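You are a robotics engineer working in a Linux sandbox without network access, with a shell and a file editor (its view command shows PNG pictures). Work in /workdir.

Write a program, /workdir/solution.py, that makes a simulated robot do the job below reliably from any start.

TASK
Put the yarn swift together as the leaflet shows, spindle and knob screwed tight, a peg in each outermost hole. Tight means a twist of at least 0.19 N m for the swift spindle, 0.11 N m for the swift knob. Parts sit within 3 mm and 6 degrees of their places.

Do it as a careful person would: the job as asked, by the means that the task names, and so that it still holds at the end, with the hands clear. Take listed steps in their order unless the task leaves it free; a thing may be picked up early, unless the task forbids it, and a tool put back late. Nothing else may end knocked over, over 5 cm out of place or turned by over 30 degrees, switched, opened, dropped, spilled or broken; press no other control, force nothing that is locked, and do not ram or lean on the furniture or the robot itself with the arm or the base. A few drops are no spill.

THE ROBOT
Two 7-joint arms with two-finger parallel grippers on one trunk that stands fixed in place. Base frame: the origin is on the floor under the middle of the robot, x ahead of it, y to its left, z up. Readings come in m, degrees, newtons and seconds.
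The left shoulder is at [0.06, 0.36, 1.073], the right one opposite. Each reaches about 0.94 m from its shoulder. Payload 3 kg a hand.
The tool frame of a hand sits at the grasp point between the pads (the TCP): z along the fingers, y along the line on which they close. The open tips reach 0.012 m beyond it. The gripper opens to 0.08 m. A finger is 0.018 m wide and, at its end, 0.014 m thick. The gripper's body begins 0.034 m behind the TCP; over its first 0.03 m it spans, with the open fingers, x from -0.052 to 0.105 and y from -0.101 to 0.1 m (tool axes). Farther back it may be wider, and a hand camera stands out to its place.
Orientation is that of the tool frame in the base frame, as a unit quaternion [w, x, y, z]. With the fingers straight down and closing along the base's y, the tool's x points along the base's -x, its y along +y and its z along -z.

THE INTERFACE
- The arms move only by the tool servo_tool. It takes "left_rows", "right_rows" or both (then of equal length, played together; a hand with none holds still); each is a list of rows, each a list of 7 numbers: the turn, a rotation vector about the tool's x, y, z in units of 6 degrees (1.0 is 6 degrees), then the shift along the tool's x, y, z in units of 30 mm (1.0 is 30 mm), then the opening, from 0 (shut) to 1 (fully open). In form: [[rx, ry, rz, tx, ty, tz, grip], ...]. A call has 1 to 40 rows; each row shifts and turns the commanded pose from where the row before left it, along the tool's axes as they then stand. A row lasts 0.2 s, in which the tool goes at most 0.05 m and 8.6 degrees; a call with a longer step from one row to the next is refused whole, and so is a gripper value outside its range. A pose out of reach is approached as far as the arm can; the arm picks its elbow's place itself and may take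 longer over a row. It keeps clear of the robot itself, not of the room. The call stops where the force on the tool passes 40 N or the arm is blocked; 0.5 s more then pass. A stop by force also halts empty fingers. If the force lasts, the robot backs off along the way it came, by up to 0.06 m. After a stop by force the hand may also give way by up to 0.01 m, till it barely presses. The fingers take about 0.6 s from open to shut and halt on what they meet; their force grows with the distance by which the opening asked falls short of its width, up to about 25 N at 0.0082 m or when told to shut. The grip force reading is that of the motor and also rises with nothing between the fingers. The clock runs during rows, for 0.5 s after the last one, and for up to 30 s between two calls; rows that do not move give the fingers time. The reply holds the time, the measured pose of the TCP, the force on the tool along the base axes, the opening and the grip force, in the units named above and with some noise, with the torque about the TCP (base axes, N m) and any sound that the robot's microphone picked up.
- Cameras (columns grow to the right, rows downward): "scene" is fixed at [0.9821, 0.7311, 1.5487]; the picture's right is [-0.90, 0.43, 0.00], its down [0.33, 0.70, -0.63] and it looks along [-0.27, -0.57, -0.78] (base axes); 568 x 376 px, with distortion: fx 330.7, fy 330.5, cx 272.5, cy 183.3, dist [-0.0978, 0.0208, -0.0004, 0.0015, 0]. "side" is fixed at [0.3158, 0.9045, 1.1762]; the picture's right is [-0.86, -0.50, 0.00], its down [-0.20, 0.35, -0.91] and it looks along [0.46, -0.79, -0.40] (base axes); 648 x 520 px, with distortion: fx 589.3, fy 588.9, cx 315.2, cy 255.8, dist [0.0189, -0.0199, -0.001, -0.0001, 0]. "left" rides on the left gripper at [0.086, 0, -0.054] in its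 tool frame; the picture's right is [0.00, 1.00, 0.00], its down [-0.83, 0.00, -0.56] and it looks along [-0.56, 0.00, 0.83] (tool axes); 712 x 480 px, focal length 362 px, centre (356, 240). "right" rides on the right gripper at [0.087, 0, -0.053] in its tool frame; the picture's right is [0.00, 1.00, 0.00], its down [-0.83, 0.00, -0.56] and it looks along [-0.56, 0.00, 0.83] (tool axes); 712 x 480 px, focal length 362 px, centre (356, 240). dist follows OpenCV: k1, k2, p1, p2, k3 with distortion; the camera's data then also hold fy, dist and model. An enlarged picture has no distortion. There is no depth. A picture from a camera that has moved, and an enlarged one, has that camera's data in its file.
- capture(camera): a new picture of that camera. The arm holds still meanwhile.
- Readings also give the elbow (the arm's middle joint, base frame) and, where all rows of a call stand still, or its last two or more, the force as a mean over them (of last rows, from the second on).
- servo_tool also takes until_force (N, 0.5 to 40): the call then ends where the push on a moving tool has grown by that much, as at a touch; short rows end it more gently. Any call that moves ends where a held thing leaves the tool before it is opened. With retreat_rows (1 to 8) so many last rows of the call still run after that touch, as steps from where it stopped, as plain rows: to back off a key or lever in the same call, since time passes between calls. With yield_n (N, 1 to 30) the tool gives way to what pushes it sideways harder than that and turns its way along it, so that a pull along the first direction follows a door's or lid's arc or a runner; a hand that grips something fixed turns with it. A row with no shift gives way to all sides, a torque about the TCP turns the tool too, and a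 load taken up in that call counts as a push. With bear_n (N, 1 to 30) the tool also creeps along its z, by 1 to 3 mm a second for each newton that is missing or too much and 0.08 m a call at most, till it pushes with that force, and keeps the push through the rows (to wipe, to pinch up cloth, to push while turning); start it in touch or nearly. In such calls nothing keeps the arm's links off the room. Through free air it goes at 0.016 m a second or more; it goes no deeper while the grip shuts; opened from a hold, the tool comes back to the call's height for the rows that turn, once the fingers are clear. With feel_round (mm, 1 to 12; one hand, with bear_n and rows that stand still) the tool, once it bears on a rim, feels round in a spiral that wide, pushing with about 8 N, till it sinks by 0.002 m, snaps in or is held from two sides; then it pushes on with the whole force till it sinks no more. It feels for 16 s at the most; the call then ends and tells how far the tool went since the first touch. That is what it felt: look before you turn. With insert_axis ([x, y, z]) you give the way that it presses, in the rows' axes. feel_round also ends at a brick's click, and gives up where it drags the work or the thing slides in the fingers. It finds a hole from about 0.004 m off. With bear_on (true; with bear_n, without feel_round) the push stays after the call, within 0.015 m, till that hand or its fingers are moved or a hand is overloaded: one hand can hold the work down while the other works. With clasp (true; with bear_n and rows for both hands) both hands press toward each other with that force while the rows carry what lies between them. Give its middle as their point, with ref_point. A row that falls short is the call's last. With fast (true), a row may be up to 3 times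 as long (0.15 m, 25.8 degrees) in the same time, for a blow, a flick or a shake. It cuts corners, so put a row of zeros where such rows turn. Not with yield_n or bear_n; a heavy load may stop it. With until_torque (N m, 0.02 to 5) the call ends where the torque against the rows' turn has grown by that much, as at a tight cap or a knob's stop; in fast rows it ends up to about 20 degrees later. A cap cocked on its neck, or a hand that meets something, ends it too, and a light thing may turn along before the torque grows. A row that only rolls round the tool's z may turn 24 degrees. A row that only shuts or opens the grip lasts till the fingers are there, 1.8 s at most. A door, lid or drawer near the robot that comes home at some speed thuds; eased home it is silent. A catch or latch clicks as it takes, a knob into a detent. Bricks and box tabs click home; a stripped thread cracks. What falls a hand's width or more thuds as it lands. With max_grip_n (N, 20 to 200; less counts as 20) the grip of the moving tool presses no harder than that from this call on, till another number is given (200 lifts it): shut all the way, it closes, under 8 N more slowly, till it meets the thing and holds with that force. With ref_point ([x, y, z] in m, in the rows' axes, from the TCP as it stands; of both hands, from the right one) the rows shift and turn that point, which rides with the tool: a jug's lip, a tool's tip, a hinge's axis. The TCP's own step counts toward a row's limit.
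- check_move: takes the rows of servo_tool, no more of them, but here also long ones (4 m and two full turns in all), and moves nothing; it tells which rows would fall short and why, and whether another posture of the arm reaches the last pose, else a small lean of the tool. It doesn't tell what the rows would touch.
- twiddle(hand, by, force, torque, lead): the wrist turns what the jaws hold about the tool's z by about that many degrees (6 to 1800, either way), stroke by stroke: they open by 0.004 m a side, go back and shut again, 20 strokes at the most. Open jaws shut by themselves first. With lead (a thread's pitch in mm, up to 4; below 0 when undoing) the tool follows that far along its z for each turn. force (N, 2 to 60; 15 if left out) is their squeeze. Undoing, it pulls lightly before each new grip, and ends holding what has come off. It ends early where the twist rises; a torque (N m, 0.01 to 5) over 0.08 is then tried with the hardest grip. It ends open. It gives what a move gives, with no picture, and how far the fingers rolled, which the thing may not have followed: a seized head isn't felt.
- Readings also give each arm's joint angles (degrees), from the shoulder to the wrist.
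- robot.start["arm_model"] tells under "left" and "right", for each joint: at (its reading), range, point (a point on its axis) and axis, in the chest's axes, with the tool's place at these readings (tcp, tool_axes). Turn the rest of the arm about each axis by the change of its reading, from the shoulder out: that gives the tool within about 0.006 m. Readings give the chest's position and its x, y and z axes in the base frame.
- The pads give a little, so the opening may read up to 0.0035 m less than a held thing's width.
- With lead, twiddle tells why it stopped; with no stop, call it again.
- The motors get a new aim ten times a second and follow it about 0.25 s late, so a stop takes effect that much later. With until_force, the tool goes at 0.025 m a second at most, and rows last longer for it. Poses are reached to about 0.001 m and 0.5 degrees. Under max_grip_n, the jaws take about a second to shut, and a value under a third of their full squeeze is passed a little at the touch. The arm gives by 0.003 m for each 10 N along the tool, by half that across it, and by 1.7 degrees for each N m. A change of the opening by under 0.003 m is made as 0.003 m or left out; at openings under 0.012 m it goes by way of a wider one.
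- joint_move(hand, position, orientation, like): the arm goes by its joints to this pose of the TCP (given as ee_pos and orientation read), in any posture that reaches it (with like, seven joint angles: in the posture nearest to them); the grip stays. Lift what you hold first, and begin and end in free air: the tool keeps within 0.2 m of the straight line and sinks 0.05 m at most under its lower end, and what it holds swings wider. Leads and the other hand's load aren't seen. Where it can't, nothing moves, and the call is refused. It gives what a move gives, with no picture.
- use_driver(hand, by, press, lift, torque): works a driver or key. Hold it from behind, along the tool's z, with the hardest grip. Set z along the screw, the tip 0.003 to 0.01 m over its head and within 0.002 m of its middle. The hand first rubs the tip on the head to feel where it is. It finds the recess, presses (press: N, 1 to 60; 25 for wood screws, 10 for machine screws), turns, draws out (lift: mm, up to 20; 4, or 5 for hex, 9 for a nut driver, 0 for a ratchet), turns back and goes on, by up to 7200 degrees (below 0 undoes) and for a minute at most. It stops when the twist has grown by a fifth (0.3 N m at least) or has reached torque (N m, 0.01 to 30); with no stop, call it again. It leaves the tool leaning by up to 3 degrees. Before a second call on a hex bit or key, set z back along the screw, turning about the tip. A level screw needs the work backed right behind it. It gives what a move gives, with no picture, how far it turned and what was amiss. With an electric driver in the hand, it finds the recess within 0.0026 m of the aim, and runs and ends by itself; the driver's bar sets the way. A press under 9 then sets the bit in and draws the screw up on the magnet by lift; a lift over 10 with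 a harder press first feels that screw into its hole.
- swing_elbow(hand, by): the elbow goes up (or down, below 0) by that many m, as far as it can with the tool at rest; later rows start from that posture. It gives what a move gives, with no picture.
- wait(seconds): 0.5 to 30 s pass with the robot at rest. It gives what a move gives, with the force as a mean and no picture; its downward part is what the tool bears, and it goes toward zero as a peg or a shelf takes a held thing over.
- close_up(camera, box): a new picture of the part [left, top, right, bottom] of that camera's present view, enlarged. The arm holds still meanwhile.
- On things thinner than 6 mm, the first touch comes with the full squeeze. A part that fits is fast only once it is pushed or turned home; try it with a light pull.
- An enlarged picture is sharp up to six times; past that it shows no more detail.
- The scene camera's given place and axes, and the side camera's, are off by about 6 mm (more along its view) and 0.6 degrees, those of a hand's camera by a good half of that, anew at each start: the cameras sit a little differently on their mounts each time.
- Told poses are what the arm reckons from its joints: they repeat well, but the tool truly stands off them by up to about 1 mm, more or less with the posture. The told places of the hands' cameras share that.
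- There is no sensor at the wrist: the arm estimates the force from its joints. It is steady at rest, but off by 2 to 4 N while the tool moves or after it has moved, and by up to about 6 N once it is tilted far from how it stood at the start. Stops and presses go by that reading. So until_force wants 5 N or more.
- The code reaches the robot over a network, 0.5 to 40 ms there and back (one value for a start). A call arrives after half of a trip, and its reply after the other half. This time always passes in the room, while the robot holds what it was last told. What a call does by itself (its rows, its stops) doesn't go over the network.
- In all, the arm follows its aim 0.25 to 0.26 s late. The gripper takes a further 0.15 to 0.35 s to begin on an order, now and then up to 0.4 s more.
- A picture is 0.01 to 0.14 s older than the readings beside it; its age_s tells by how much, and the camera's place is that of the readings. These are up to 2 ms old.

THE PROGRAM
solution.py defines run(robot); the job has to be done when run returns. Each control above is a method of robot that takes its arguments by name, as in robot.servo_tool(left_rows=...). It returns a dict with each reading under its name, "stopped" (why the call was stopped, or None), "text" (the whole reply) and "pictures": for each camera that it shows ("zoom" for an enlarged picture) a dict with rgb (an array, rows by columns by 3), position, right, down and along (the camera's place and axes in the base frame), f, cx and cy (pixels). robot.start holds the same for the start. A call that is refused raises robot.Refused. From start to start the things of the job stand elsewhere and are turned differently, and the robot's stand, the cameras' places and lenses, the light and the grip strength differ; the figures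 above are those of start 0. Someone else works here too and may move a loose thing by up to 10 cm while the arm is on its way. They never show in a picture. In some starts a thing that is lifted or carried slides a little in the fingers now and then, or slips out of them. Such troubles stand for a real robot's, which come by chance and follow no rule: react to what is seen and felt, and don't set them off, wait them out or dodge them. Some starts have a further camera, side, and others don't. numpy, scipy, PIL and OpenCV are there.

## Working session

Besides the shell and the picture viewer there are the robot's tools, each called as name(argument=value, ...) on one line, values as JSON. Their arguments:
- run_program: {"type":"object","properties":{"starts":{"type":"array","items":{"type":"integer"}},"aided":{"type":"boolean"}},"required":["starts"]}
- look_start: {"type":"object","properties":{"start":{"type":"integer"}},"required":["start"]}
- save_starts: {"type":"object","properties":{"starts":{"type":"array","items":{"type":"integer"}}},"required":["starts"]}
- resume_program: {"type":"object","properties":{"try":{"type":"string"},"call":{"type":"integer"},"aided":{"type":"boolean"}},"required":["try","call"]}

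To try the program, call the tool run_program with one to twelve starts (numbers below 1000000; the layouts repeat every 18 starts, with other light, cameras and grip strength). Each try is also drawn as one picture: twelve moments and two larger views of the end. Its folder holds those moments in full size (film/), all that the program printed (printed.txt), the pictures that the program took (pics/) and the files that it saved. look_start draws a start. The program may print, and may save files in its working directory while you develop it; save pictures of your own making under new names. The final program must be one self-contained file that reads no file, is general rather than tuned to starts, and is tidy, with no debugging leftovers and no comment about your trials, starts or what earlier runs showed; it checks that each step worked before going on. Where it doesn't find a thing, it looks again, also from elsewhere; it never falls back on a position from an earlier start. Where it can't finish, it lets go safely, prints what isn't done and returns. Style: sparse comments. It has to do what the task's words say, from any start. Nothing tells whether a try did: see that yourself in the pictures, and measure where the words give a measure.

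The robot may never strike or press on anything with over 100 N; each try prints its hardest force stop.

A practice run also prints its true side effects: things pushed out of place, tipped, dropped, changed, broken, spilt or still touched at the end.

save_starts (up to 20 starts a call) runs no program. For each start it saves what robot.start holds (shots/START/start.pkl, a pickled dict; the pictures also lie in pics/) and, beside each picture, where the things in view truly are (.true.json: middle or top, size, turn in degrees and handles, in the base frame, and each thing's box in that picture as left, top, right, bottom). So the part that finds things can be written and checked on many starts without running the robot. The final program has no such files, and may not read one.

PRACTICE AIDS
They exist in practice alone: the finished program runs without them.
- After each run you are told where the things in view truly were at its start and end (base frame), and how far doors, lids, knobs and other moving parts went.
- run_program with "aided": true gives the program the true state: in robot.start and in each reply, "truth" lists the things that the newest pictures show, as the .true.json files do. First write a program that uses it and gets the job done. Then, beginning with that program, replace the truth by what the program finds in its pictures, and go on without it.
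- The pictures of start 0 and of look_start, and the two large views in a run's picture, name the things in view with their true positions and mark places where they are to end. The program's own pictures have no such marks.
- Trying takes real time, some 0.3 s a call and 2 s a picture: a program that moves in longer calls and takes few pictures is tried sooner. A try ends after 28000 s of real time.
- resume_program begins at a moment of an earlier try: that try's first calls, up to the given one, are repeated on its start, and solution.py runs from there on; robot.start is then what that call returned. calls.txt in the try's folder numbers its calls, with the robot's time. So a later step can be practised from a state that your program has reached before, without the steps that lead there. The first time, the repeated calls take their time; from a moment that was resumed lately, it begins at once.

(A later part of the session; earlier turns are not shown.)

```bash
cd /workdir; ls; ls dev dev/src; wc -l dev/src/*; cat dev/src/a_geom.py
```

```text
__pycache__
dev
pics
runs
shots
solution.py
start0
view
dev:
build.sh
calib.py
ed.py
exp1.py
exp2.py
exp3.py
kin.py
layouts.py
lib0.py
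lim.py
logged.py
off.py
replay.py
sheet.py
short.sh
src
t1.py
t10.py
t11.py
t12.py
t13.py
t14.py
t15.py
t16.py
t17.py
t18.py
t19.py
t2.py
t20.py
t21.py
t22.py
t23.py
t3.py
t4.py
t5.py
t6.py
t7.py
t8.py
t9.py
tr.sh
wrap.py

dev/src:
a_geom.py
b_see.py
b_see2.py
c_arm.py
d_plan.py
e_scene.py
f_job.py
  260 dev/src/a_geom.py
  224 dev/src/b_see.py
  172 dev/src/b_see2.py
  156 dev/src/c_arm.py
  101 dev/src/d_plan.py
  185 dev/src/e_scene.py
  465 dev/src/f_job.py
 1563 total
"""Assembles the table yarn swift: look, plan a grasp, place, check, and try again where needed."""
import itertools
from collections import Counter, namedtuple
from contextlib import suppress

import cv2
import numpy as np
from scipy.spatial.transform import Rotation

MM = 0.001
X, Y, Z = np.eye(3)
SIGNS = np.array(list(itertools.product((-1, 1), repeat=3)))
TOP = 0.729  # height of the board's face


class Trouble(Exception):
    """A step went wrong in a way that a new attempt may put right."""


# ---------------------------------------------------------------- poses

def pose(R=np.eye(3), p=(0, 0, 0)):
    T = np.eye(4)
    T[:3, :3], T[:3, 3] = R, p
    return T


def shift(x=0.0, y=0.0, z=0.0):
    return pose(p=(x, y, z))


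def turn(axis, degrees):
    return pose(Rotation.from_rotvec(unit(axis) * np.radians(degrees)).as_matrix())


def twist(xi):
    return pose(Rotation.from_rotvec(xi[3:]).as_matrix(), xi[:3])


def about(point, T):
    return shift(*point) @ T @ shift(*-np.asarray(point))


def unit(v):
    v = np.asarray(v, float)
    return v / (np.linalg.norm(v, axis=-1, keepdims=True) + 1e-12)


def carry(T, points):
    return points @ T[:3, :3].T + T[:3, 3]


def heading(T):
    return np.degrees(np.arctan2(T[1, 0], T[0, 0]))


def lean(T):
    return np.degrees(np.arccos(np.clip(T[2, 2], -1, 1)))


def wrap(degrees, period=360):
    return (degrees + period / 2) % period - period / 2


def swing(a, b):
    """The shortest rotation that takes direction a to direction b."""
    axis = np.cross(a, b)
    angle = np.degrees(np.arctan2(np.linalg.norm(axis), a @ b))
    return turn(axis if np.linalg.norm(axis) > 1e-9 else Y, angle)


def flat(x, y, z, degrees=0.0):
    return shift(x, y, z) @ turn(Z, degrees)


inv, norm = np.linalg.inv, np.linalg.norm
DOWN = turn(Y, 180)


# ---------------------------------------------------------------- shapes (given in mm)

def span(x0, x1, y0, y1, z0, z1):
    """A box as (pose of its middle, half sizes)."""
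    lo, hi = np.array([x0, y0, z0]) * MM, np.array([x1, y1, z1]) * MM
    return shift(*(lo + hi) / 2), np.abs(hi - lo) / 2


def line(a, b):
    a, b = np.array(a) * MM, np.array(b) * MM
    n = max(2, int(norm(b - a) / MM))
    t = (np.arange(n)[:, None] + 0.5) / n
    return a + t * (b - a), np.tile((b - a) / n, (n, 1))


def circle(x, z, r, y=0):
    n = max(40, int(6.3 * r))
    a = np.arange(n) * 2 * np.pi / n
    c, s = np.cos(a), np.sin(a)
    return (np.column_stack([x + r * c, y + r * s, z + 0 * a]) * MM,
            np.column_stack([-s, c, 0 * a]) * (2 * np.pi * r * MM / n))


def prism(outline, y0, y1):
    """The edges of an x-z outline drawn out along y."""
    edges = []
    for (xa, za), (xb, zb) in zip(outline, outline[1:] + outline[:1]):
        edges += [line((xa, y, za), (xb, y, zb)) for y in (y0, y1)]
        edges.append(line((xa, y0, za), (xa, y1, za)))
    return edges


class Shape:
    """Boxes and a turned profile, with the edges that a camera can see of them.

    The profile runs upward as (radius, height, sides); sunk lowers what hides, so that bevels stay in view."""

    def __init__(self, boxes=(), edges=(), profile=(), creases=True, sunk=0, rounding=0):
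        self.profile, self.creases = np.array(profile, float).reshape(-1, 3) * [MM, MM, 1], creases
        self.sunk, self.rounding = sunk * MM, rounding * MM
        self.boxes, self.bulk = list(boxes), list(boxes)
        self.points, self.steps = (np.vstack([e[i] for e in edges] + [np.zeros((0, 3))]) for i in (0, 1))
        for (r0, z0, _), (r1, z1, _) in zip(profile, profile[1:]):
            r = max(r0, r1)
            if z1 - z0 > 2.5 and r > 11:
                T, half = span(-r, r, -0.42 * r, 0.42 * r, z0, z1)
                self.bulk += [(turn(Z, a) @ T, half) for a in (0, 45, 90, 135)]
            elif z1 - z0 > 2.5:
                self.bulk.append(span(-r, r, -r, r, z0, z1))
        self.corners = np.vstack([carry(T, SIGNS * half) for T, half in self.bulk])
        if len(profile):
            a = np.arange(0, 2 * np.pi, np.pi / 6)
            self.corners = np.vstack([np.column_stack([r * np.cos(a), r * np.sin(a), z + 0 * a]) for r, z, _ in self.profile])

    def edges(self, eye):
        if len(self.profile) == 0:
            side = np.sign(self.points) * (np.abs(self.points) > self.corners.max(0) - 1e-6)
            side *= np.abs(side).sum(1, keepdims=True) == 2
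            limb = unit(np.cross(self.steps, eye - self.points))
            facing = (limb * side).sum(1, keepdims=True)
            outward = np.where(np.abs(facing) > 1, limb * np.sign(facing), unit(side))
            return self.points + self.rounding * (outward - side), self.steps
        r, z, sides = self.profile.T[..., None]
        a = np.arange(48) * np.pi / 24
        r = r * np.cos(np.pi / sides) / np.cos((a + np.pi / sides) % (2 * np.pi / sides) - np.pi / sides)
        mesh = np.stack([r * np.cos(a), r * np.sin(a), z + 0 * a], -1)
        ahead = np.roll(mesh, -1, 1)
        normals = np.cross(ahead[:-1] - mesh[1:], ahead[1:] - mesh[:-1])
        facing = (normals * (eye - mesh[:-1])).sum(-1) > 0
        rim = facing[:-1] | facing[1:] if self.creases else facing[:-1] ^ facing[1:]
        limb = (facing ^ np.roll(facing, 1, 1)) & (np.diff(z, axis=0) > 0)
        start, end = np.vstack([mesh[1:-1][rim], mesh[:-1][limb]]), np.vstack([ahead[1:-1][rim], mesh[1:][limb]])
        count = np.ceil(norm(end - start, axis=1) / (0.6 * MM)).astype(int)
        steps = np.repeat((end - start) / count[:, None], count, 0)
        place = np.arange(count.sum()) - np.repeat(np.cumsum(count) - count, count) + 0.5
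        return np.vstack([self.points, np.repeat(start, count, 0) + steps * place[:, None]]), np.vstack([self.steps, steps])

    def hides(self, points, eye, skin):
        """Which of the points (in the shape's axes) it hides from the eye, when grown by skin."""
        ray = eye - points
        ray = np.where(np.abs(ray) < 1e-9, 1e-9, ray)
        hidden = np.zeros(len(points), bool)
        for T, half in self.boxes:
            half = half + skin - 0.3 * self.rounding
            lo, hi = T[:3, 3] - half, T[:3, 3] + half - self.sunk * Z
            a, b = (lo - points) / ray, (hi - points) / ray
            hidden |= np.maximum(np.minimum(a, b).max(1), 0) < np.minimum(np.maximum(a, b).min(1), 1)
        square, cross = (ray[:, :2] ** 2).sum(1), (ray[:, :2] * points[:, :2]).sum(1)
        for (r0, z0, sides), (r1, z1, _) in zip(self.profile, self.profile[1:]):
            if z1 - z0 > 2 * MM:
                r = min(r0, r1) * np.cos(np.pi / sides) + skin
                room = cross ** 2 - square * ((points[:, :2] ** 2).sum(1) - r ** 2)
                root = np.sqrt(np.maximum(room, 0))
                a, b = (z0 - skin - points[:, 2]) / ray[:, 2], (z1 + skin - points[:, 2]) / ray[:, 2]
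                enter = np.maximum(np.maximum((-cross - root) / square, np.minimum(a, b)), 0)
                hidden |= (room > 0) & (enter < np.minimum(np.minimum((root - cross) / square, np.maximum(a, b)), 1))
        return hidden


def bar(length, width, height, up, circles, sunk=0):
    """A bar with a halving notch in its middle, opening up (1) or down (-1)."""
    l, w, h, n, floor = length / 2, width / 2, up * height / 2, width / 2 + 0.4, -0.4 * up
    outline = [(-l, -h), (l, -h), (l, h), (n + 1.1, h), (n, floor), (-n, floor), (-n - 1.1, h), (-l, h)]
    boxes = [span(-l, l, -w, w, -h, floor), span(-l, -n - 1, -w, w, -h, h), span(n + 1, l, -w, w, -h, h)]
    return Shape(boxes, prism(outline, -w, w) + [circle(*c) for c in circles], sunk=sunk, rounding=0.9)


def slab(length, width, z0, z1):
    l, w = length / 2, width / 2
    return Shape([span(-l, l, -w, w, z0, z1)], prism([(-l, z0), (l, z0), (l, z1), (-l, z1)], -w, w))


def turned(*points, faceted=(), **options):
    """A turned shape from (radius, height) pairs; those radii that are in faceted have twelve sides."""
    points = [(0, points[0][1]), *points, (0, points[-1][1])]
    return Shape(profile=[(r, z, 12 if r in faceted else 48) for r, z in points], **options)


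PEG_HOLES = [(s * x, z, r) for s in (-1, 1) for x in (90, 125, 160) for z, r in ((9, 6.3), (8, 5.3))]
SHAPES = {
    'base': bar(260, 40, 22, 1, [(0, -0.4, 5.9), (0, -0.4, 3.1)]),
    'foot': bar(260, 40, 22, -1, [(0, 11, 4.1)]),
    'lower arm': bar(360, 32, 18, 1, PEG_HOLES + [(0, -0.4, 4.6)], 0.8),
    'upper arm': bar(360, 32, 18, -1, PEG_HOLES + [(0, 9, 4.6)], 0.8),
    'spindle': turned((2, -38.4), (3, -37.3), (3, -21.9), (13, -20.9), (13, -8.9), (3.95, -7.9), (3.95, 30.2), (3, 31.3),
                      (3, 36.75), (2, 38.3), faceted=(13,)),
    'ring': turned((18, -10), (18, 10), edges=[circle(0, z, 4.5) for z in (-10, 10)]),
    'knob': turned((12, -11), (15, -8), (15, 5.5), (10, 11), faceted=(10, 12, 15)),
    'peg': turned((3.5, -45), (4.8, -43), (4.8, -33), (7, -33), (7, 29), (10, 35), (10, 40), (6, 45), creases=False),
    'board': slab(390, 740, -9, 0),
    'rack': slab(300, 40, 0, 12),
    'pads': Shape([span(0, 0, 0, 0, 99, 99)], [line(np.multiply(a, (1, s, 1)), np.multiply(b, (1, s, 1))) for s in (-1, 1) for a, b in (
        ((8, 42, 10.15), (8, 52, 10.15)), ((8.8, 41, -5.5), (8.8, 48, -5.5)), ((-8.8, 41, -5.5), (-8.8, 46, -5.5)),
        ((-8.8, 40, -5), (-8.8, 40, 0)), ((8.8, 49.25, -5), (8.8, 49.25, 7)), ((8.8, 54.2, -5), (8.8, 54.2, 7)))]),
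}


def along_bar(length, y, z):
    return np.array([(s * x, k * y, z) for s in (-1, 1) for k in (-1, 1) for x in range(30, length // 2, 10)]) * MM


COLOURS = {  # each kind's colour, and points that show it
    'base': ('walnut', along_bar(260, 10, 8)), 'foot': ('walnut', along_bar(260, 10, 8)),
    'lower arm': ('beech', along_bar(360, 10, 8)), 'upper arm': ('beech', along_bar(360, 10, 8)),
    'ring': ('walnut', circle(0, 5, 11)[0][::4]), 'knob': ('red', circle(0, 4, 7)[0][::4]),
    'spindle': ('brass', circle(0, -14.9, 9)[0][::4]), 'peg': ('teal', line((0, 0, -28), (0, 0, 42))[0][::4]),
}
BARS = ('base', 'foot', 'lower arm', 'upper arm')
TWINS = {'base': 'foot', 'foot': 'base', 'lower arm': 'upper arm', 'upper arm': 'lower arm'}
COLLAR = np.array([0, 0, -14.9]) * MM


class Part:
    def __init__(self, kind, T=None):
        self.kind, self.shape, self.T = kind, SHAPES[kind], T
        self.lay = T  # where it last lay

    @property
    def p(self):
        return self.T[:3, 3]


def fingers(opening):
    w, boxes = opening / MM / 2, []
    for s in (-1, 1):
        boxes += [span(-9, 9, s * w, s * (w + 14), -6, 12), span(-10, 10, s * w, s * (w + 20), -18, -6),
                  span(-10.5, 10.5, s * w, s * (w + 27), -34, -18)]
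    return boxes


PALM = [span(-19, 19, -102, 102, -46, -32), span(-22, 22, -103, 103, -66, -46), span(-28, 28, -103, 103, -105, -66),
        span(-54, -28, -20, 20, -90, -48), (shift(0.093, 0, -0.064) @ turn(Y, -34), np.full(3, 0.013)),
        (shift(0.058, 0, -0.082) @ turn(Y, -25), np.array([0.032, 0.007, 0.006])), span(-48, 48, -48, 48, -250, -100)]


def placed(boxes, T):
    return [(T @ B, half) for B, half in boxes]


def bulk(parts):
    return [box for part in parts if part.T is not None for box in placed(part.shape.bulk, part.T)]
```

```bash
cd /workdir; cat dev/src/d_plan.py; cat dev/t10.py; cat dev/t11.py
```

```text
# ---------------------------------------------------------------- choosing grips

LIFT = 0.055  # how high the hand hovers


def gaps(poses, boxes, obstacles, far=0.03):
    """For each pose, the least room between boxes that ride on it and the obstacles (up to far)."""
    (A, a), (B, b) = ([np.array(column) for column in zip(*group)] for group in (boxes, obstacles))
    room, back = np.full(len(poses), far), inv(B)
    for first in range(0, len(poses), 200):
        A_ = poses[first:first + 200, None] @ A
        t = np.tensordot(A_[..., 3], back[:, :3], (2, 2))
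        n, i, j = np.nonzero(norm(np.maximum(np.abs(t) - b, 0), axis=-1) < far + norm(a, axis=1)[:, None])
        R = (back[j, :3, :3] @ A_[n, i, :3, :3]).transpose(0, 2, 1)
        crossed = unit(np.cross(np.eye(3)[:, None, None], R)).transpose(1, 0, 2, 3).reshape(-1, 9, 3)
        axes = np.concatenate([np.broadcast_to(np.eye(3), R.shape), R, crossed], 1)
        apart = np.abs(axes @ t[n, i, j, :, None]) - np.abs(axes) @ b[j, :, None]
        apart -= np.abs(axes @ R.transpose(0, 2, 1)) @ a[i, :, None]
        np.minimum.at(room, first + n, apart.max((1, 2)))
    return room


def lowest(poses, boxes):
    corners = np.vstack([carry(T, SIGNS * half) for T, half in boxes])
    return (poses[:, 2, :3] @ corners.T).min(1) + poses[:, 2, 3]


def costs(arm, poses, opening, obstacles):
    """What it costs to bring the hand down to each of the poses; infinite where that can't be done."""
    hand, cost = fingers(opening) + PALM, np.full(len(poses), np.inf)
    at = np.flatnonzero((poses[:, 2, 2] < -0.55) & (lowest(poses, hand) > TOP + 0.8 * MM))
    strain = arm.strain(poses[at])
    at, strain = at[np.isfinite(strain)], strain[np.isfinite(strain)]
    T = poses[at]
    room = np.min([gaps(shift(z=z) @ T, hand, obstacles, 0.015) for z in (0, LIFT / 2, LIFT)], 0)
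    twisted = np.sqrt(np.abs(3 - (T[:, :3, :3] * arm.T[:3, :3]).sum((1, 2))))
    away = np.minimum(1, norm(T[:, :2, 3] - arm.T[:2, 3], axis=1) / 0.04 + 2 * twisted) + 0.1 * twisted
    awkward = 4 * (1 + T[:, 2, 2]) + 8 * np.abs(T[:, 2, 1]) + 4 * (1 - room / 0.015) ** 2
    cost[at] = np.where(room > 2.5 * MM, strain + awkward + away, np.inf)
    return cost


class Grip:
    """The tool's pose in a part's axes: at x and z (mm), tilted about the closing line and drawn back."""

    def __init__(self, width, x, z, tilt, back=0, gape=12, roll=0):
        self.width, self.open, self.tilt = width * MM, (width + gape) * MM, tilt
        self.T = shift(x * MM, 0, z * MM) @ turn(Y, tilt) @ DOWN @ shift(z=-back * MM) @ turn(Z, roll)
        self.cost = (x / 55) ** 2 + back / 4 + (tilt / 40) ** 2 * (abs(tilt) < 80) + (12 - gape) / 2

    def shows_middle(self):
        x, _, z = inv(self.T)[:3, 3]
        return 8 < np.degrees(np.arctan2(0.086 - x, 0.069 + z)) < 60


def bar_grips(width):
    return [Grip(width, s * x, 5.5, tilt, back) for s in (-1, 1) for x in (36, 50, 70, 90, 110)
            for tilt in (-34, -25, -12, 0, 12, 25, 34) for back in (0, 2)]


TILTS = (0, -12, 12, -25, 25, -45, 45)
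SHAFT, COLLAR_GRIP = Grip(8, 0, 10.7, 0), Grip(26, 0, -5.3, 38, 2)
GRIPS = {
    'base': bar_grips(40), 'foot': bar_grips(40), 'lower arm': bar_grips(32), 'upper arm': bar_grips(32),
    'ring': [Grip(36, 0, z, tilt, 1) for tilt in TILTS for z in (6, 2)],
    'knob': [Grip(29.7, 0, 3.5, tilt, back) for tilt in TILTS + (-90, 90, -135, 135) for back in (1, 4)],
    'peg': [Grip(14, 0, 20, tilt) for tilt in TILTS[:5]] + [Grip(14, 0, z, s * tilt, 7) for s in (-1, 1)
                                                            for z, tilt in ((14, 48), (5, 90))],
    'spindle': [SHAFT] + [Grip(26, 0, -14.9, s * tilt, 2, gape) for s in (-1, 1) for tilt in (80, 102, 112, 125)
                          for gape in (12, 7)]
    + [Grip(8, 0, z, s * 102, back, 7) for s in (-1, 1) for z, back in ((4, 4.5), (12, 6), (20, 8))]
    + [Grip(13.3, 0, -14.9, 90, 17, 8, roll) for roll in (-90, 90)],
}


def alike(kind, T):
    """The poses that are the same to the part as this one."""
    if kind in BARS:
        return np.array([T, T @ turn(Z, 180)])
    axis, frames = T[:3, 2], []
    for up in (axis, -axis)[:1 + (kind == 'ring')]:
        tilt = np.degrees(np.arccos(np.clip(up[2], -1, 1)))
        upright = flat(*T[:3, 3], np.degrees(np.arctan2(up[1], up[0]))) @ turn(Y, tilt) if tilt > 7 else shift(*T[:3, 3])
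        frames += [upright @ turn(Z, a) for a in range(0, 360, 15)]
    return np.array(frames)


def table(arm, kind, places, grips, obstacles):
    """For each place of the part and each grip, the cost of the best tool pose, and that pose."""
    poses = np.array([alike(kind, T) for T in places])[:, None] @ np.array([grip.T for grip in grips])[:, None]
    cost = np.zeros(poses.shape[:3])
    for opening in {grip.open for grip in grips}:
        at = [grip.open == opening for grip in grips]
        cost[:, at] = costs(arm, poses[:, at].reshape(-1, 4, 4), opening, obstacles).reshape(cost[:, at].shape)
    best = np.take_along_axis(poses, cost.argmin(2)[..., None, None, None], 2)[:, :, 0]
    return cost.min(2) + [grip.cost / 2 for grip in grips], best


Move = namedtuple('Move', 'cost arm grip pick place seat')
exec(open('/workdir/dev/off.py').read())
import time
class R0: pass
def true_scene(s,J):
    sc=J.scene; tp=true_parts(s)
    for p in tp:
        t=getattr(p,'true',None)
        if p.kind in('board','rack','base'): getattr(sc,p.kind).T=p.T
        else:
            q=[q for q in sc.loose if q.kind==p.kind and q.T is None][0]; q.T=p.T
            if p.kind in('spindle','ring') and t['tilt']>5: q.T=POSES[s][p.kind]
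    return sc
if not os.path.exists('/tmp/poses.pkl'):
    __name__='x'; exec(open('/workdir/dev/t6.py').read()); POSES={}
    for s in range(18):
        _,V=views_of(str(s)); tp=true_parts(s); board,rack=[p for p in tp if p.kind in('board','rack')]; POSES[s]={}
        for v in V:
            anchor(v,[board,rack],[]); P=carry(board.T,np.random.uniform(-1,1,(900,3))*[0.19,0.36,0]); P=P[v.open_to(P,[])]
            if len(P): v.arm.white=np.median(v.sample(v.rgb,v.project(P)[0][None])[0],0); v.tint('red')
        for p in tp:
            if p.kind in('spindle','ring') and p.true['tilt']>5:
                sc,T=find_small(p.kind,V,[q for q in tp if q.kind in BARS+('rack','peg')],board); T[:3,3]=p.p; POSES[s][p.kind]=T; print(s,p.kind,sc,lean(T),p.true['tilt'])
    pickle.dump(POSES,open('/tmp/poses.pkl','wb'))
POSES=pickle.load(open('/tmp/poses.pkl','rb'))
def desc(m,part): return f"{m.arm.side[0].upper()} c{m.cost:.1f} x{m.grip.T[0,3]*1000:.0f} t{m.grip.tilt} r{m.arm.angles(m.pick)[0]:.0f}"+(f">{m.arm.angles(m.place)[0]:.0f}" if m.seat else f" ASIDE{m.place[:2,3].round(2)}")
for s in map(int,sys.argv[1:]):
    r=R0(); r.start=pickle.load(open(f'shots/{s}/start.pkl','rb')); J=Job(r); sc=true_scene(s,J); o=f'{s}: '; t0=time.time()
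    for n in range(20):
        if not sc.loose: break
        kind=sc.loose[0].kind; part=min([p for p in sc.loose if p.kind==kind],key=lambda p:p.p[0])
        def tr(d):
            global o; o+=' SPIN'
            for p in sc.rotor: p.T=about(sc.base.p,turn(Z,d))@p.T
        J.turn_rotor=tr
        seats=J.handy_holes() if kind=='peg' else sc.seats(kind)
        other=J.hindrance(part); m=J.route(other,sc.seats(other.kind),True) if other else J.route(part,seats); p=other or part
        if np.isinf(m.cost): o+=f' | {p.kind} IMPOSSIBLE'; 
        else: o+=f' | {p.kind[:3]} {desc(m,p)}'
        if np.isinf(m.cost) and other: other.T=None
        elif np.isinf(m.cost) or m.seat:
            part.T=m.place@inv(m.grip.T) if kind=='peg' else seats[0]; sc.add(part)
        else: p.T=m.place@inv(m.grip.T)
    print(o,'%.0fs'%(time.time()-t0),flush=True)
import sys; args=sys.argv[1:]; sys.argv=sys.argv[:1]
exec(open('/workdir/dev/t10.py').read())
s=int(args[0]); kind=args[1]
r=R0(); r.start=pickle.load(open(f'shots/{s}/start.pkl','rb')); J=Job(r); sc=true_scene(s,J)
while sc.loose[0].kind!=kind:
    p=sc.loose[0]; p.T=sc.seats(p.kind)[0]; sc.add(p)
part=sc.loose[0]; print(part.p,part.T[:3,2],[(p.kind,p.p[:2]) for p in sc.loose if p.kind in('knob','ring','spindle','upper arm')])
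def why(T,g):
    hand=fingers(g.open)+PALM; T=T[None]
    rooms={p.kind:gaps(T,hand,bulk([p]))[0] for p in sc.parts(part)[::-1] if p.kind!='peg'}; rooms['peg']=gaps(T,hand,bulk([p for p in sc.loose if p.kind=='peg']))[0]; rooms['out']=gaps(T,hand,sc.obstacles(*sc.parts()))[0]
    return f"fl{(lowest(T,hand)[0]-TOP)*1000:.0f} L{J.left.strain(T)[0]:.1f} R{J.right.strain(T)[0]:.1f} "+' '.join(f'{k[:3]}{v*1000:.0f}' for k,v in rooms.items() if v<0.006)
for g in GRIPS[kind]:
    if kind in BARS:
        if abs(g.T[0,3])>float(args[2])*MM and g.cost*4%1!=-1 and abs(g.T[2,3]-0.0055)>1e-4:
            P=min(alike(kind,part.T)@g.T,key=lambda T:T[0,3]); Q=min(alike(kind,sc.seats(kind)[0])@g.T,key=lambda T:T[0,3])
            print(f'x{g.T[0,3]*1000:.0f} t{g.tilt}',why(P,g),'  ||  ',why(Q,g))
    else:
        P=min(alike(kind,part.T)@g.T,key=lambda T:T[2,2]); print(g.tilt,why(P,g))
```

```bash
cd /workdir; cat dev/src/f_job.py
```

```text
# ---------------------------------------------------------------- the job

STROKE = 255  # degrees that the wrist turns in one go: an odd number of half facets
RECEIVE = turn(X, -60) @ turn(Z, -90) @ DOWN


class Job:
    def __init__(self, robot):
        self.left, self.right = self.arms = Arm(robot, 'left'), Arm(robot, 'right')
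        self.scene, self.surveys, self.calibrated = Scene(self.arms), 0, set()
        self.tried, self.doubts = None, Counter()  # the last arm and grip, and how often each has failed

    # ---- moving about

    def travel(self, arm, goal, opening=None, alone=True):
        """Goes to the pose over all that is in the way, as low as is safe."""
        for other in self.arms:
            if alone and other is not arm and other.off(other.rest) > 0.03:
                self.travel(other, other.rest, alone=False)
        boxes = fingers(max(arm.opening, opening or 0)) + PALM + (placed(arm.load.shape.bulk, arm.held) if arm.load else [])
        for z in np.arange(min(arm.T[2, 3], goal[2, 3]), TOP + 0.36, 0.012):
            a, b = (shift(z=max(0, z - T[2, 3])) @ T for T in (arm.T, goal))
            way = np.array(arm.path(a, b, 0.025 if arm.load else 0.04))
            if self.scene.board.T is None:
                if z > TOP + 0.25:
                    break
            elif min(gaps(way, boxes, self.scene.obstacles(arm.load)).min(), lowest(way, boxes).min() - TOP) > 0.016:
                break
        if opening is not None:
            arm.grip = min(1.0, opening / 0.08)
        stopped = arm.follow(arm.path(arm.T, a, 0.025) + list(way) + arm.path(b, goal, 0.025))
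        if not stopped and arm.off(goal) > 3 * MM:
            stopped = arm.go(goal)
        if stopped or arm.off(goal) > 6 * MM:
            raise Trouble(f'the {arm.side} hand did not get where it was to go')

    def descend(self, arm, goal):
        """Brings the open hand down round a part."""
        arm.go(shift(z=0.03) @ goal, 0.02)
        for height in (0.008, 0):
            if arm.go(shift(z=height) @ goal, 0.004, until_force=8) and arm.off(goal) > 2 * MM:
                raise Trouble('the fingers met something on their way down')

    def survey(self):
        """Looks at the whole board with both hands; each time from somewhat other places."""
        views, (dx, dy) = [], [(0, 0), (-0.04, 0.04), (0.02, -0.04), (-0.08, 0)][self.surveys % 4]
        self.surveys += 1
        for arm, stops in zip(self.arms, ([(0.59, 0.33, 1.06, 0), (0.73, 0.46, 1.02, -90)],
                                          [(0.59, -0.03, 1.06, 0), (0.73, -0.19, 1.02, 90)])):
            for stop in stops:
                self.travel(arm, shift(dx, dy) @ flat(*stop) @ DOWN, 0.08)
                arm.jaws(0.08)
                views += arm.look()
                if calibrate(views[-1]) > 0.7:
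                    self.calibrated.add(arm)
        if len(self.calibrated) < 2:
            raise Trouble('a hand camera does not show the fingers clearly')
        self.scene.take_in(views)
        return views

    # ---- planning

    def meeting(self):
        """The left hand's pose when it takes the spindle over."""
        return shift(*self.scene.board.p + (-0.12, -0.07, 0.145)) @ RECEIVE

    def stroke_start(self, arm, T):
        """The upright pose at T's place, with the pads on T's facets, from which the wrist can turn a whole stroke."""
        roll = arm.mid_roll(shift(*T[:3, 3]) @ DOWN) + STROKE / 2
        return shift(*T[:3, 3]) @ turn(Z, roll + wrap(heading(T) - roll, 30)) @ DOWN

    def seat_table(self, arm, part, seats):
        """Like table, for the part's seats. Threaded parts need an upright hand, or else the other hand."""
        grips, obstacles = GRIPS[part.kind], self.scene.obstacles(part)
        if part.kind not in THREAD:
            cost, poses = table(arm, part.kind, seats, grips, obstacles)
            return cost + [0 if part.kind not in BARS or grip.shows_middle() else np.inf for grip in grips], poses
        cost, poses = np.full((1, len(grips)), np.inf), np.zeros((1, len(grips), 4, 4))
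        for i, grip in enumerate(grips):
            if grip.tilt == 0:
                poses[0, i] = self.stroke_start(arm, seats[0] @ grip.T)
                cost[0, i] = arm.strain(poses[0, i])[0] + grip.cost
            elif part.kind == 'spindle' and arm is self.right and grip.width == COLLAR_GRIP.width:
                spindle = self.meeting() @ inv(SHAFT.T)
                T = min((spindle @ turn(Z, a) @ grip.T for a in (0, 180)), key=lambda T: T[2, 2])
                taker = placed(fingers(SHAFT.open) + PALM, self.meeting())
                room = gaps(T[None], fingers(grip.open) + PALM, taker + obstacles)[0]
                poses[0, i], cost[0, i] = T, arm.strain(T)[0] + 4 * (1 - room / 0.03) ** 2 if room > 3 * MM else np.inf
        return cost, poses

    def route(self, part, seats, aside=False):
        """The first move on the best way to a seat. Where needed (or with aside) the way leads over free places."""
        scene, grips = self.scene, GRIPS[part.kind]
        rows = [[table(arm, part.kind, [part.T], grips, scene.obstacles(part)) for arm in self.arms],
                [self.seat_table(arm, part, seats) for arm in self.arms]]
        for arm, (cost, _) in zip(self.arms, rows[0]):
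            cost += [1.5 * self.doubts[arm, grip] for grip in grips]
        direct = min((here[0] + there[0]).min() for here, there in zip(*rows))
        places = scene.free_places(part) if aside or direct > 16 else []
        if places:
            later = scene.ghosts('foot', 'lower arm', 'upper arm') if part.kind == 'knob' else scene.ghosts('foot')
            obstacles = scene.obstacles(part) + bulk([p for p in later if p.kind != part.kind])
            rows.append([table(arm, part.kind, places, grips, obstacles) for arm in self.arms])
        cost, poses = (np.concatenate([np.concatenate([t[i] for t in row], 1) for row in rows]) for i in (0, 1))
        left = np.r_[np.inf, np.zeros(len(seats)), np.full(len(places), np.inf)]
        for _ in range(2):
            left[1:] = np.minimum(left, 6 + (cost + (cost + left[:, None]).min(0)).min(1))[1:]
        if aside:
            left[1:1 + len(seats)] = np.inf
        total = cost[0] + cost + left[:, None]
        goal, i = np.unravel_index(total.argmin(), total.shape)
        return Move(total[goal, i], self.arms[i // len(grips)], grips[i % len(grips)], poses[0, i], poses[goal, i],
                    goal <= len(seats))

    def hindrance(self, part):
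        """A loose part that lies where this one is to go, or that couldn't be taken once it is there."""
        scene = self.scene
        ghosts = {'foot': scene.ghosts('foot'), 'lower arm': scene.ghosts('lower arm', 'upper arm')}.get(part.kind)
        for other in scene.loose if ghosts else ():
            if other is not part and other.T is not None and norm(other.p - scene.base.p) < 0.3:
                if gaps(other.T[None], other.shape.bulk, bulk(ghosts))[0] < 8 * MM:
                    return other
                obstacles = scene.obstacles(other, part) + bulk(ghosts)
                if other.kind not in BARS and min(table(arm, other.kind, [other.T], GRIPS[other.kind], obstacles)[0].min()
                                                  for arm in self.arms) > 8:
                    return other
        return None

    # ---- taking and placing

    def fetch(self, part, seats, aside=False):
        """Picks the part up and returns the move that it is held for."""
        scene, looks = self.scene, 0
        while True:
            move = self.route(part, seats, aside)
            if np.isinf(move.cost):
                raise Trouble(f'there is no way to take the {part.kind}')
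            arm, hover = move.arm, shift(z=LIFT) @ move.pick
            if looks and arm.off(hover) < 0.012:
                break
            self.travel(arm, hover, move.grip.open)
            looks += 1
            if relocate(part, arm.look(), scene.parts()) < 0.55 or looks > 4:
                raise Trouble(f'the {part.kind} is not where it was')
            part.lay = part.T
        self.tried = arm, move.grip
        self.descend(arm, move.pick)
        arm.clamp(move.grip.width)
        x, _, z = (inv(arm.T) @ move.pick)[:3, 3]
        arm.load, arm.held, arm.grasp = part, shift(x, 0, z) @ inv(move.grip.T), move.grip
        arm.rise(LIFT)
        return move

    def check_load(self, arm, views):
        if self.scene.refit_load(arm, views) < 0.5:
            raise Trouble(f'the {arm.load.kind} is not to be seen between the fingers')

    def lay_down(self, arm, place):
        """Lays the held part down in this pose."""
        part = arm.load
        self.travel(arm, shift(z=0.03) @ place @ inv(arm.held))
        self.scene.refit_load(arm, arm.look())
        if part.kind not in BARS:
            place = pose((swing(part.T[:3, 2], place[:3, 2]) @ part.T)[:3, :3], place[:3, 3])
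        goal = place @ inv(arm.held)
        goal[2, 3] += max(-0.5 * MM, TOP - lowest(goal[None], fingers(arm.grasp.open) + PALM)[0])
        arm.go(shift(z=0.014) @ goal, 0.01)
        arm.go(goal, 0.002, until_force=6)
        arm.release(arm.grasp.open)
        part.T = part.lay = place
        arm.rise(LIFT)

    def put_back(self, arm):
        """Lays the held part down where it came from, or on the best free place; failing that, as it is held."""
        scene, part = self.scene, arm.load
        free = scene.free_places(part)
        places = np.vstack([alike(part.kind, T) for T in [part.lay] + scene.sockets(part.kind) + free])
        cost = costs(arm, places @ inv(arm.held), arm.grasp.open, scene.obstacles(part)) + 5 * norm(places[:, :3, 3] - part.lay[:3, 3], axis=1)
        as_held = pose(part.T[:3, :3], [*(free + [part.lay])[0][:2, 3], rest_height(part.kind, part.T)])
        self.lay_down(arm, places[cost.argmin()] if np.isfinite(cost.min()) else as_held)

    def hand_over(self, move):
        giver, taker, part = self.right, self.left, self.right.load
        self.travel(giver, move.place)
        self.check_load(giver, giver.look(carry(part.T, part.shape.corners)))
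        spindle = self.meeting() @ inv(SHAFT.T)
        goal = pose((swing(part.T[:3, 2], spindle[:3, 2]) @ part.T)[:3, :3], spindle[:3, 3]) @ inv(giver.held)
        if gaps(goal[None], fingers(giver.grasp.open) + PALM, placed(fingers(0.03) + PALM, self.meeting()))[0] < MM:
            raise Trouble('the spindle has turned between the fingers')
        giver.settle(goal)
        self.travel(taker, shift(y=0.08) @ self.meeting() @ shift(z=-0.07), 0.03, alone=False)
        goal = shift(*carry(part.T, SHAFT.T[:3, 3])) @ swing(spindle[:3, 2], part.T[:3, 2]) @ RECEIVE
        taker.go(goal @ shift(z=-0.05))
        for back in (0.01, 0):
            if taker.go(goal @ shift(z=-back), 0.005, until_force=8):
                taker.go(goal @ shift(z=-0.08))
                raise Trouble('the hands met in passing the spindle')
        try:
            taker.clamp(SHAFT.width)
        except Trouble:
            taker.jaws(0.03)
            taker.go(goal @ shift(z=-0.08))
            raise
        giver.release(0.05)
        taker.load, taker.held, taker.grasp = part, inv(SHAFT.T), SHAFT
        giver.go(giver.T @ shift(z=-0.07))
        self.travel(giver, giver.rest, alone=False)

    def align(self, arm):
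        """Looks at the held part and its seat together."""
        scene, part = self.scene, arm.load
        end = part.shape.corners[part.shape.corners[:, 2] < (-0.03 if part.kind == 'peg' else 0.012)]
        if part.kind in BARS:
            end = SIGNS * (0.025, 0.025, 0.011)
        detail = np.vstack([carry(part.T, end), carry(shift(z=min(ENTRY[part.kind], 0.02)) @ scene.seat_of(part), end)])
        views = arm.look() if part.kind == 'foot' else arm.look(detail)
        self.check_load(arm, views)
        scene.track(views)

    def over_seat(self, arm, height):
        return shift(z=height) @ self.scene.seat_of(arm.load) @ inv(arm.held)

    def mate(self, arm, place):
        """Brings the held part down on its seat, or on the start of its thread."""
        scene, part = self.scene, arm.load
        entry, end = ENTRY[part.kind], THREAD.get(part.kind, 0)
        self.travel(arm, shift(z=entry + 0.025) @ place)
        for attempt in range(4):
            self.align(arm)
            goal = self.over_seat(arm, end)[None]
            room = gaps(goal, fingers(arm.grasp.open - 6 * MM) + PALM, scene.obstacles(part))[0]
            if room < 0 or lowest(goal, fingers(arm.grasp.width) + PALM)[0] < TOP - MM or np.isinf(arm.strain(goal)[0]):
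                raise Trouble(f'the {part.kind} has turned between the fingers')
            arm.go(self.over_seat(arm, entry + 0.012), 0.01)
            arm.go(self.over_seat(arm, entry + 0.008), 0.004)
            self.align(arm)
            arm.go(self.over_seat(arm, entry + 0.004), 0.003)
            arm.go(self.over_seat(arm, entry + 0.002), 0.003)
            goal = self.over_seat(arm, end - (0.0015 if end else 0.0005))
            for _ in range(3):
                stopped, left = arm.go(goal, 0.0015, until_force=6), arm.T[2, 3] - goal[2, 3]
                if not stopped or left < (4.5 if end else 2.5) * MM or not attempt and left > entry - end - 3 * MM:
                    break
                arm.play([arm.row()] * 2, bear_n=8, feel_round=2 + attempt // 2)
                goal = shift(*arm.T[:2, 3] - goal[:2, 3]) @ goal
            self.align(arm)
            if scene.seated(part, end + MM):
                return
            arm.rise(entry + 0.02 - scene.misfit(part)[1])
        raise Trouble(f'the {part.kind} does not go into its place')

    def gauge(self, arm, part, reach=5):
        """Looks where a part that was let go sits on the swift. Returns its misfit."""
        scene, before = self.scene, self.scene.seat_of(part)
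        views = arm.look(carry(part.T, SIGNS * 0.025 if part.kind in BARS else part.shape.corners))
        scene.track(views, reach)
        part.T = scene.seat_of(part) @ inv(before) @ part.T
        facets = 15 * (part.kind in THREAD)
        search(Body([part], (9,) * 6, part.T), views[:1], scene.parts(), (0, 0, 2.5, 0, 0, 0))
        search(Body([part], (9,) * 6, part.T), views, scene.parts(), (0, 0, 0, 0, 0, facets))
        if share(refine(Body([part], (0.8, 0.8, 2, 2, 2, 1 + facets)), views, scene.parts())[1]) < 0.5:
            raise Trouble(f'the {part.kind} has not stayed on the swift')
        part.lay = part.T
        return scene.misfit(part)

    # ---- screwing

    def twist_on(self, arm, part, axis, degrees, step, press, **options):
        """Turns the hand clockwise about the upright through axis, pressed down by press. Returns how far it turned."""
        arm.follow([shift(z=-press * k) @ arm.T for k in (0.5, 1, 1)])
        start, angles = arm.T, np.linspace(0, degrees, int(np.ceil(degrees / step)) + 1)[1:]
        arm.follow([shift(z=-a / 360 * MM) @ about(axis, turn(Z, -a)) @ start for a in angles], **options)
        return (heading(start @ inv(arm.T)) + 30) % 360 - 30

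    def facet(self, part):
        return heading(inv(self.scene.base.T) @ part.T)

    def screw(self, arm, part, grip):
        """Screws the part down, stroke by stroke, till it is on its seat and no longer follows the hand."""
        scene, stuck = self.scene, 0
        limit = {'until_torque': 0.3} if part.kind == 'knob' else {}
        for _ in range(20):
            axis, before = part.p, self.facet(part)
            if not arm.load:
                arm.settle(self.stroke_start(arm, part.T @ grip.T))
                arm.clamp(grip.width)
                axis = arm.T[:3, 3] + arm.T[:3, 0] * ((part.p - arm.T[:3, 3]) @ arm.T[:3, 0])
            turned_ = self.twist_on(arm, part, axis, STROKE, 8, 2 * MM, **limit)
            arm.release(grip.open)
            part.T = shift(z=-turned_ / 720 * MM) @ about(part.p, turn(Z, -turned_)) @ part.T
            goal = self.stroke_start(arm, part.T @ grip.T)
            arm.go(shift(*goal[:3, 3]) @ turn(Z, arm.angles(arm.T)[0]) @ DOWN)
            arm.roll(arm.angles(goal)[0] - arm.angles(arm.T)[0])
            height = self.gauge(arm, part)[1]
            stuck = stuck + 1 if abs(wrap(self.facet(part) - before + turned_, 30)) > 5 or turned_ < 25 else 0
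            if height < MM and stuck > len(limit):
                arm.rise(LIFT)
                return
            if stuck > 3:
                break
        raise Trouble(f'the {part.kind} does not go down its thread')

    def tighten(self, part):
        """The smooth shaft slips too soon: holds the base down by the collar and turns that till the fingers slip."""
        scene, press = self.scene, 5 * MM
        for _ in range(10):
            seat = scene.seat_of(part)
            starts = np.array([seat @ turn(Z, a) @ COLLAR_GRIP.T for a in range(0, 360, 30)])
            cost = [sum(costs(arm, about(part.p, turn(Z, -a)) @ starts, COLLAR_GRIP.open, scene.obstacles(part))
                        for a in (0, 22, 45)) for arm in self.arms]
            side, i = np.unravel_index(np.argmin(cost), np.shape(cost))
            if np.isinf(cost[side][i]):
                raise Trouble('the collar is out of reach')
            arm = self.arms[side]
            self.travel(arm, shift(z=LIFT) @ starts[i], COLLAR_GRIP.open)
            self.gauge(arm, part)
            facet, base = self.facet(part), heading(scene.base.T)
            start = flat(*scene.seat_of(part)[:3, 3], wrap(heading(part.T) - heading(seat), 30)) @ shift(*-seat[:3, 3]) @ starts[i]
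            self.descend(arm, start)
            arm.clamp(COLLAR_GRIP.width)
            turned_ = self.twist_on(arm, part, part.p, 45, 3, press)
            arm.release(COLLAR_GRIP.open)
            arm.rise(LIFT)
            height = self.gauge(arm, part, 25)[1]
            if abs(wrap(heading(scene.base.T) - base)) > 8:
                press = min(press + 2 * MM, 9 * MM)
            elif height < MM and turned_ > 35 and abs(wrap(self.facet(part) - facet, 30)) < 6:
                return
        raise Trouble('the spindle does not get tight')

    # ---- the rotor

    def turn_rotor(self, degrees):
        """Pushes the rotor round with an arm of it between the open fingers."""
        scene, grips = self.scene, [Grip(32, s * x, 6, tilt) for s in (-1, 1) for x in (60, 80, 100) for tilt in (0, -15, 15)]
        scene.arrange()
        starts = np.array([T @ grip.T for bar_ in scene.rotor[:2] for T in alike(bar_.kind, bar_.T) for grip in grips])
        riders = bulk(scene.rotor[2:] + scene.stand[-1:])
        crowded = np.where(gaps(starts, fingers(0.044) + PALM, riders) > 4 * MM, 0, np.inf)
        arc = [about(scene.base.p, turn(Z, a)) for a in np.linspace(0, degrees, int(abs(degrees) / 3) + 2)]
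        cost = [crowded + sum(costs(arm, T @ starts, 0.044, scene.obstacles(*scene.rotor)) for T in arc[::5] + arc[-1:])
                for arm in self.arms]
        side, i = np.unravel_index(np.argmin(cost), np.shape(cost))
        if np.isinf(cost[side][i]):
            raise Trouble('the rotor is out of reach')
        arm, held, aim = self.arms[side], inv(scene.rotor[0].T) @ starts[i], scene.spin() + degrees
        self.travel(arm, shift(z=LIFT) @ starts[i], 0.044)
        scene.track(arm.look())
        start, degrees = scene.rotor[0].T @ held, wrap(aim - scene.spin())
        self.descend(arm, start)
        arm.jaws(0.035)
        arm.follow([about(scene.base.p, turn(Z, a)) @ start for a in np.linspace(0, degrees, int(abs(degrees) / 3) + 2)])
        done = about(scene.base.p, turn(Z, wrap(arm.angles(arm.T)[0] - arm.angles(start)[0])))
        for part in scene.rotor:
            part.T = done @ part.T
        arm.jaws(0.044)
        arm.rise(LIFT)
        scene.track(arm.look())
        scene.arrange()

    def handy_holes(self):
        """The free outer holes that the hand at the rack reaches well, after turning the rotor if there is none."""
        for _ in range(3):
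            seats = self.scene.seats('peg')
            cost = table(self.right, 'peg', seats, GRIPS['peg'][:5], self.scene.obstacles())[0].min(1)
            if cost.min() < 7:
                return [seat for seat, c in zip(seats, cost) if c < 7]
            self.turn_rotor(90)
        return self.scene.seats('peg')

    # ---- the steps

    def step(self):
        """Does the next thing that is to be done, and checks it."""
        scene = self.scene
        scene.arrange()
        kind = scene.loose[0].kind
        known = [p for p in scene.loose if p.kind == kind and p.T is not None]
        if not known:
            raise Trouble(f'the {kind} was not found')
        part = min(known, key=lambda p: (not scene.seated(p), lean(p.T) > 20, p.p[0]))
        if scene.seated(part, THREAD.get(kind, 0)):
            arm, grip = self.left, GRIPS[kind][0]
            if kind in THREAD:
                self.travel(arm, shift(z=LIFT) @ self.stroke_start(arm, part.T @ grip.T), grip.open)
                self.gauge(arm, part)
                self.descend(arm, self.stroke_start(arm, part.T @ grip.T))
        else:
            seats, other = self.handy_holes() if kind == 'peg' else scene.seats(kind), self.hindrance(part)
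            move = self.fetch(other, scene.seats(other.kind), True) if other else self.fetch(part, seats)
            arm, grip, place = move.arm, move.grip, move.place
            if not move.seat:
                self.lay_down(arm, place @ inv(grip.T))
                return
            if kind == 'spindle' and grip is not SHAFT:
                self.hand_over(move)
                arm, grip, place = self.left, SHAFT, self.stroke_start(self.left, seats[0] @ SHAFT.T)
            self.mate(arm, place)
            if kind not in THREAD:
                arm.release(grip.open)
                part.T = scene.seat_of(part)
                arm.rise(LIFT)
                self.gauge(arm, part)
                if not scene.seated(part):
                    raise Trouble(f'the {kind} is not down in its place')
        if kind in THREAD:
            self.screw(arm, part, grip)
        if kind == 'spindle':
            self.tighten(part)
        scene.add(part)
        self.tried = None

    def finish(self):
        """Turns the rotor in line with the feet, as the leaflet shows it, and looks whether all pegs still stand."""
        scene = self.scene
        for _ in range(4):
            if abs(wrap(scene.spin(), 180)) > 2:
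                self.turn_rotor(-wrap(scene.spin(), 180))
        views = self.survey()
        for peg in scene.rotor[2:]:
            if recognise(Part('peg', peg.T), views, scene.parts(peg), 3) < 0.4:
                scene.rotor.remove(peg)
                scene.loose.append(peg)
        if scene.loose or abs(wrap(scene.spin(), 180)) > 4:
            raise Trouble('the swift is not as the leaflet shows it')

    def let_go(self):
        """Frees both hands without dropping anything."""
        for arm in self.arms:
            if arm.load:
                self.put_back(arm)
            elif arm.T[2, 3] < TOP + 0.2:
                arm.jaws(min(0.08, arm.opening + 0.012))
                arm.rise(LIFT)

    def park(self):
        for arm in self.arms:
            self.travel(arm, arm.rest, alone=False)


def run(robot):
    job, failures, lost, done = Job(robot), Counter(), True, False
    while not done and failures[len(job.scene.loose)] < 8:
        try:
            if lost:
                job.let_go()
                job.survey()
                lost = False
            if job.scene.loose:
                job.step()
            else:
                job.finish()
                done = True
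        except (Trouble, robot.Refused) as trouble:
            print(f'Trying again: {trouble}.')
            failures[len(job.scene.loose)] += 1
            job.doubts[job.tried] += 1
            lost = True
    for action in (job.let_go, job.park):
        with suppress(Trouble, robot.Refused):
            action()
    if not done:
        print('Not done:', ', '.join(part.kind for part in job.scene.loose) or 'turning the rotor in line with the feet')
```

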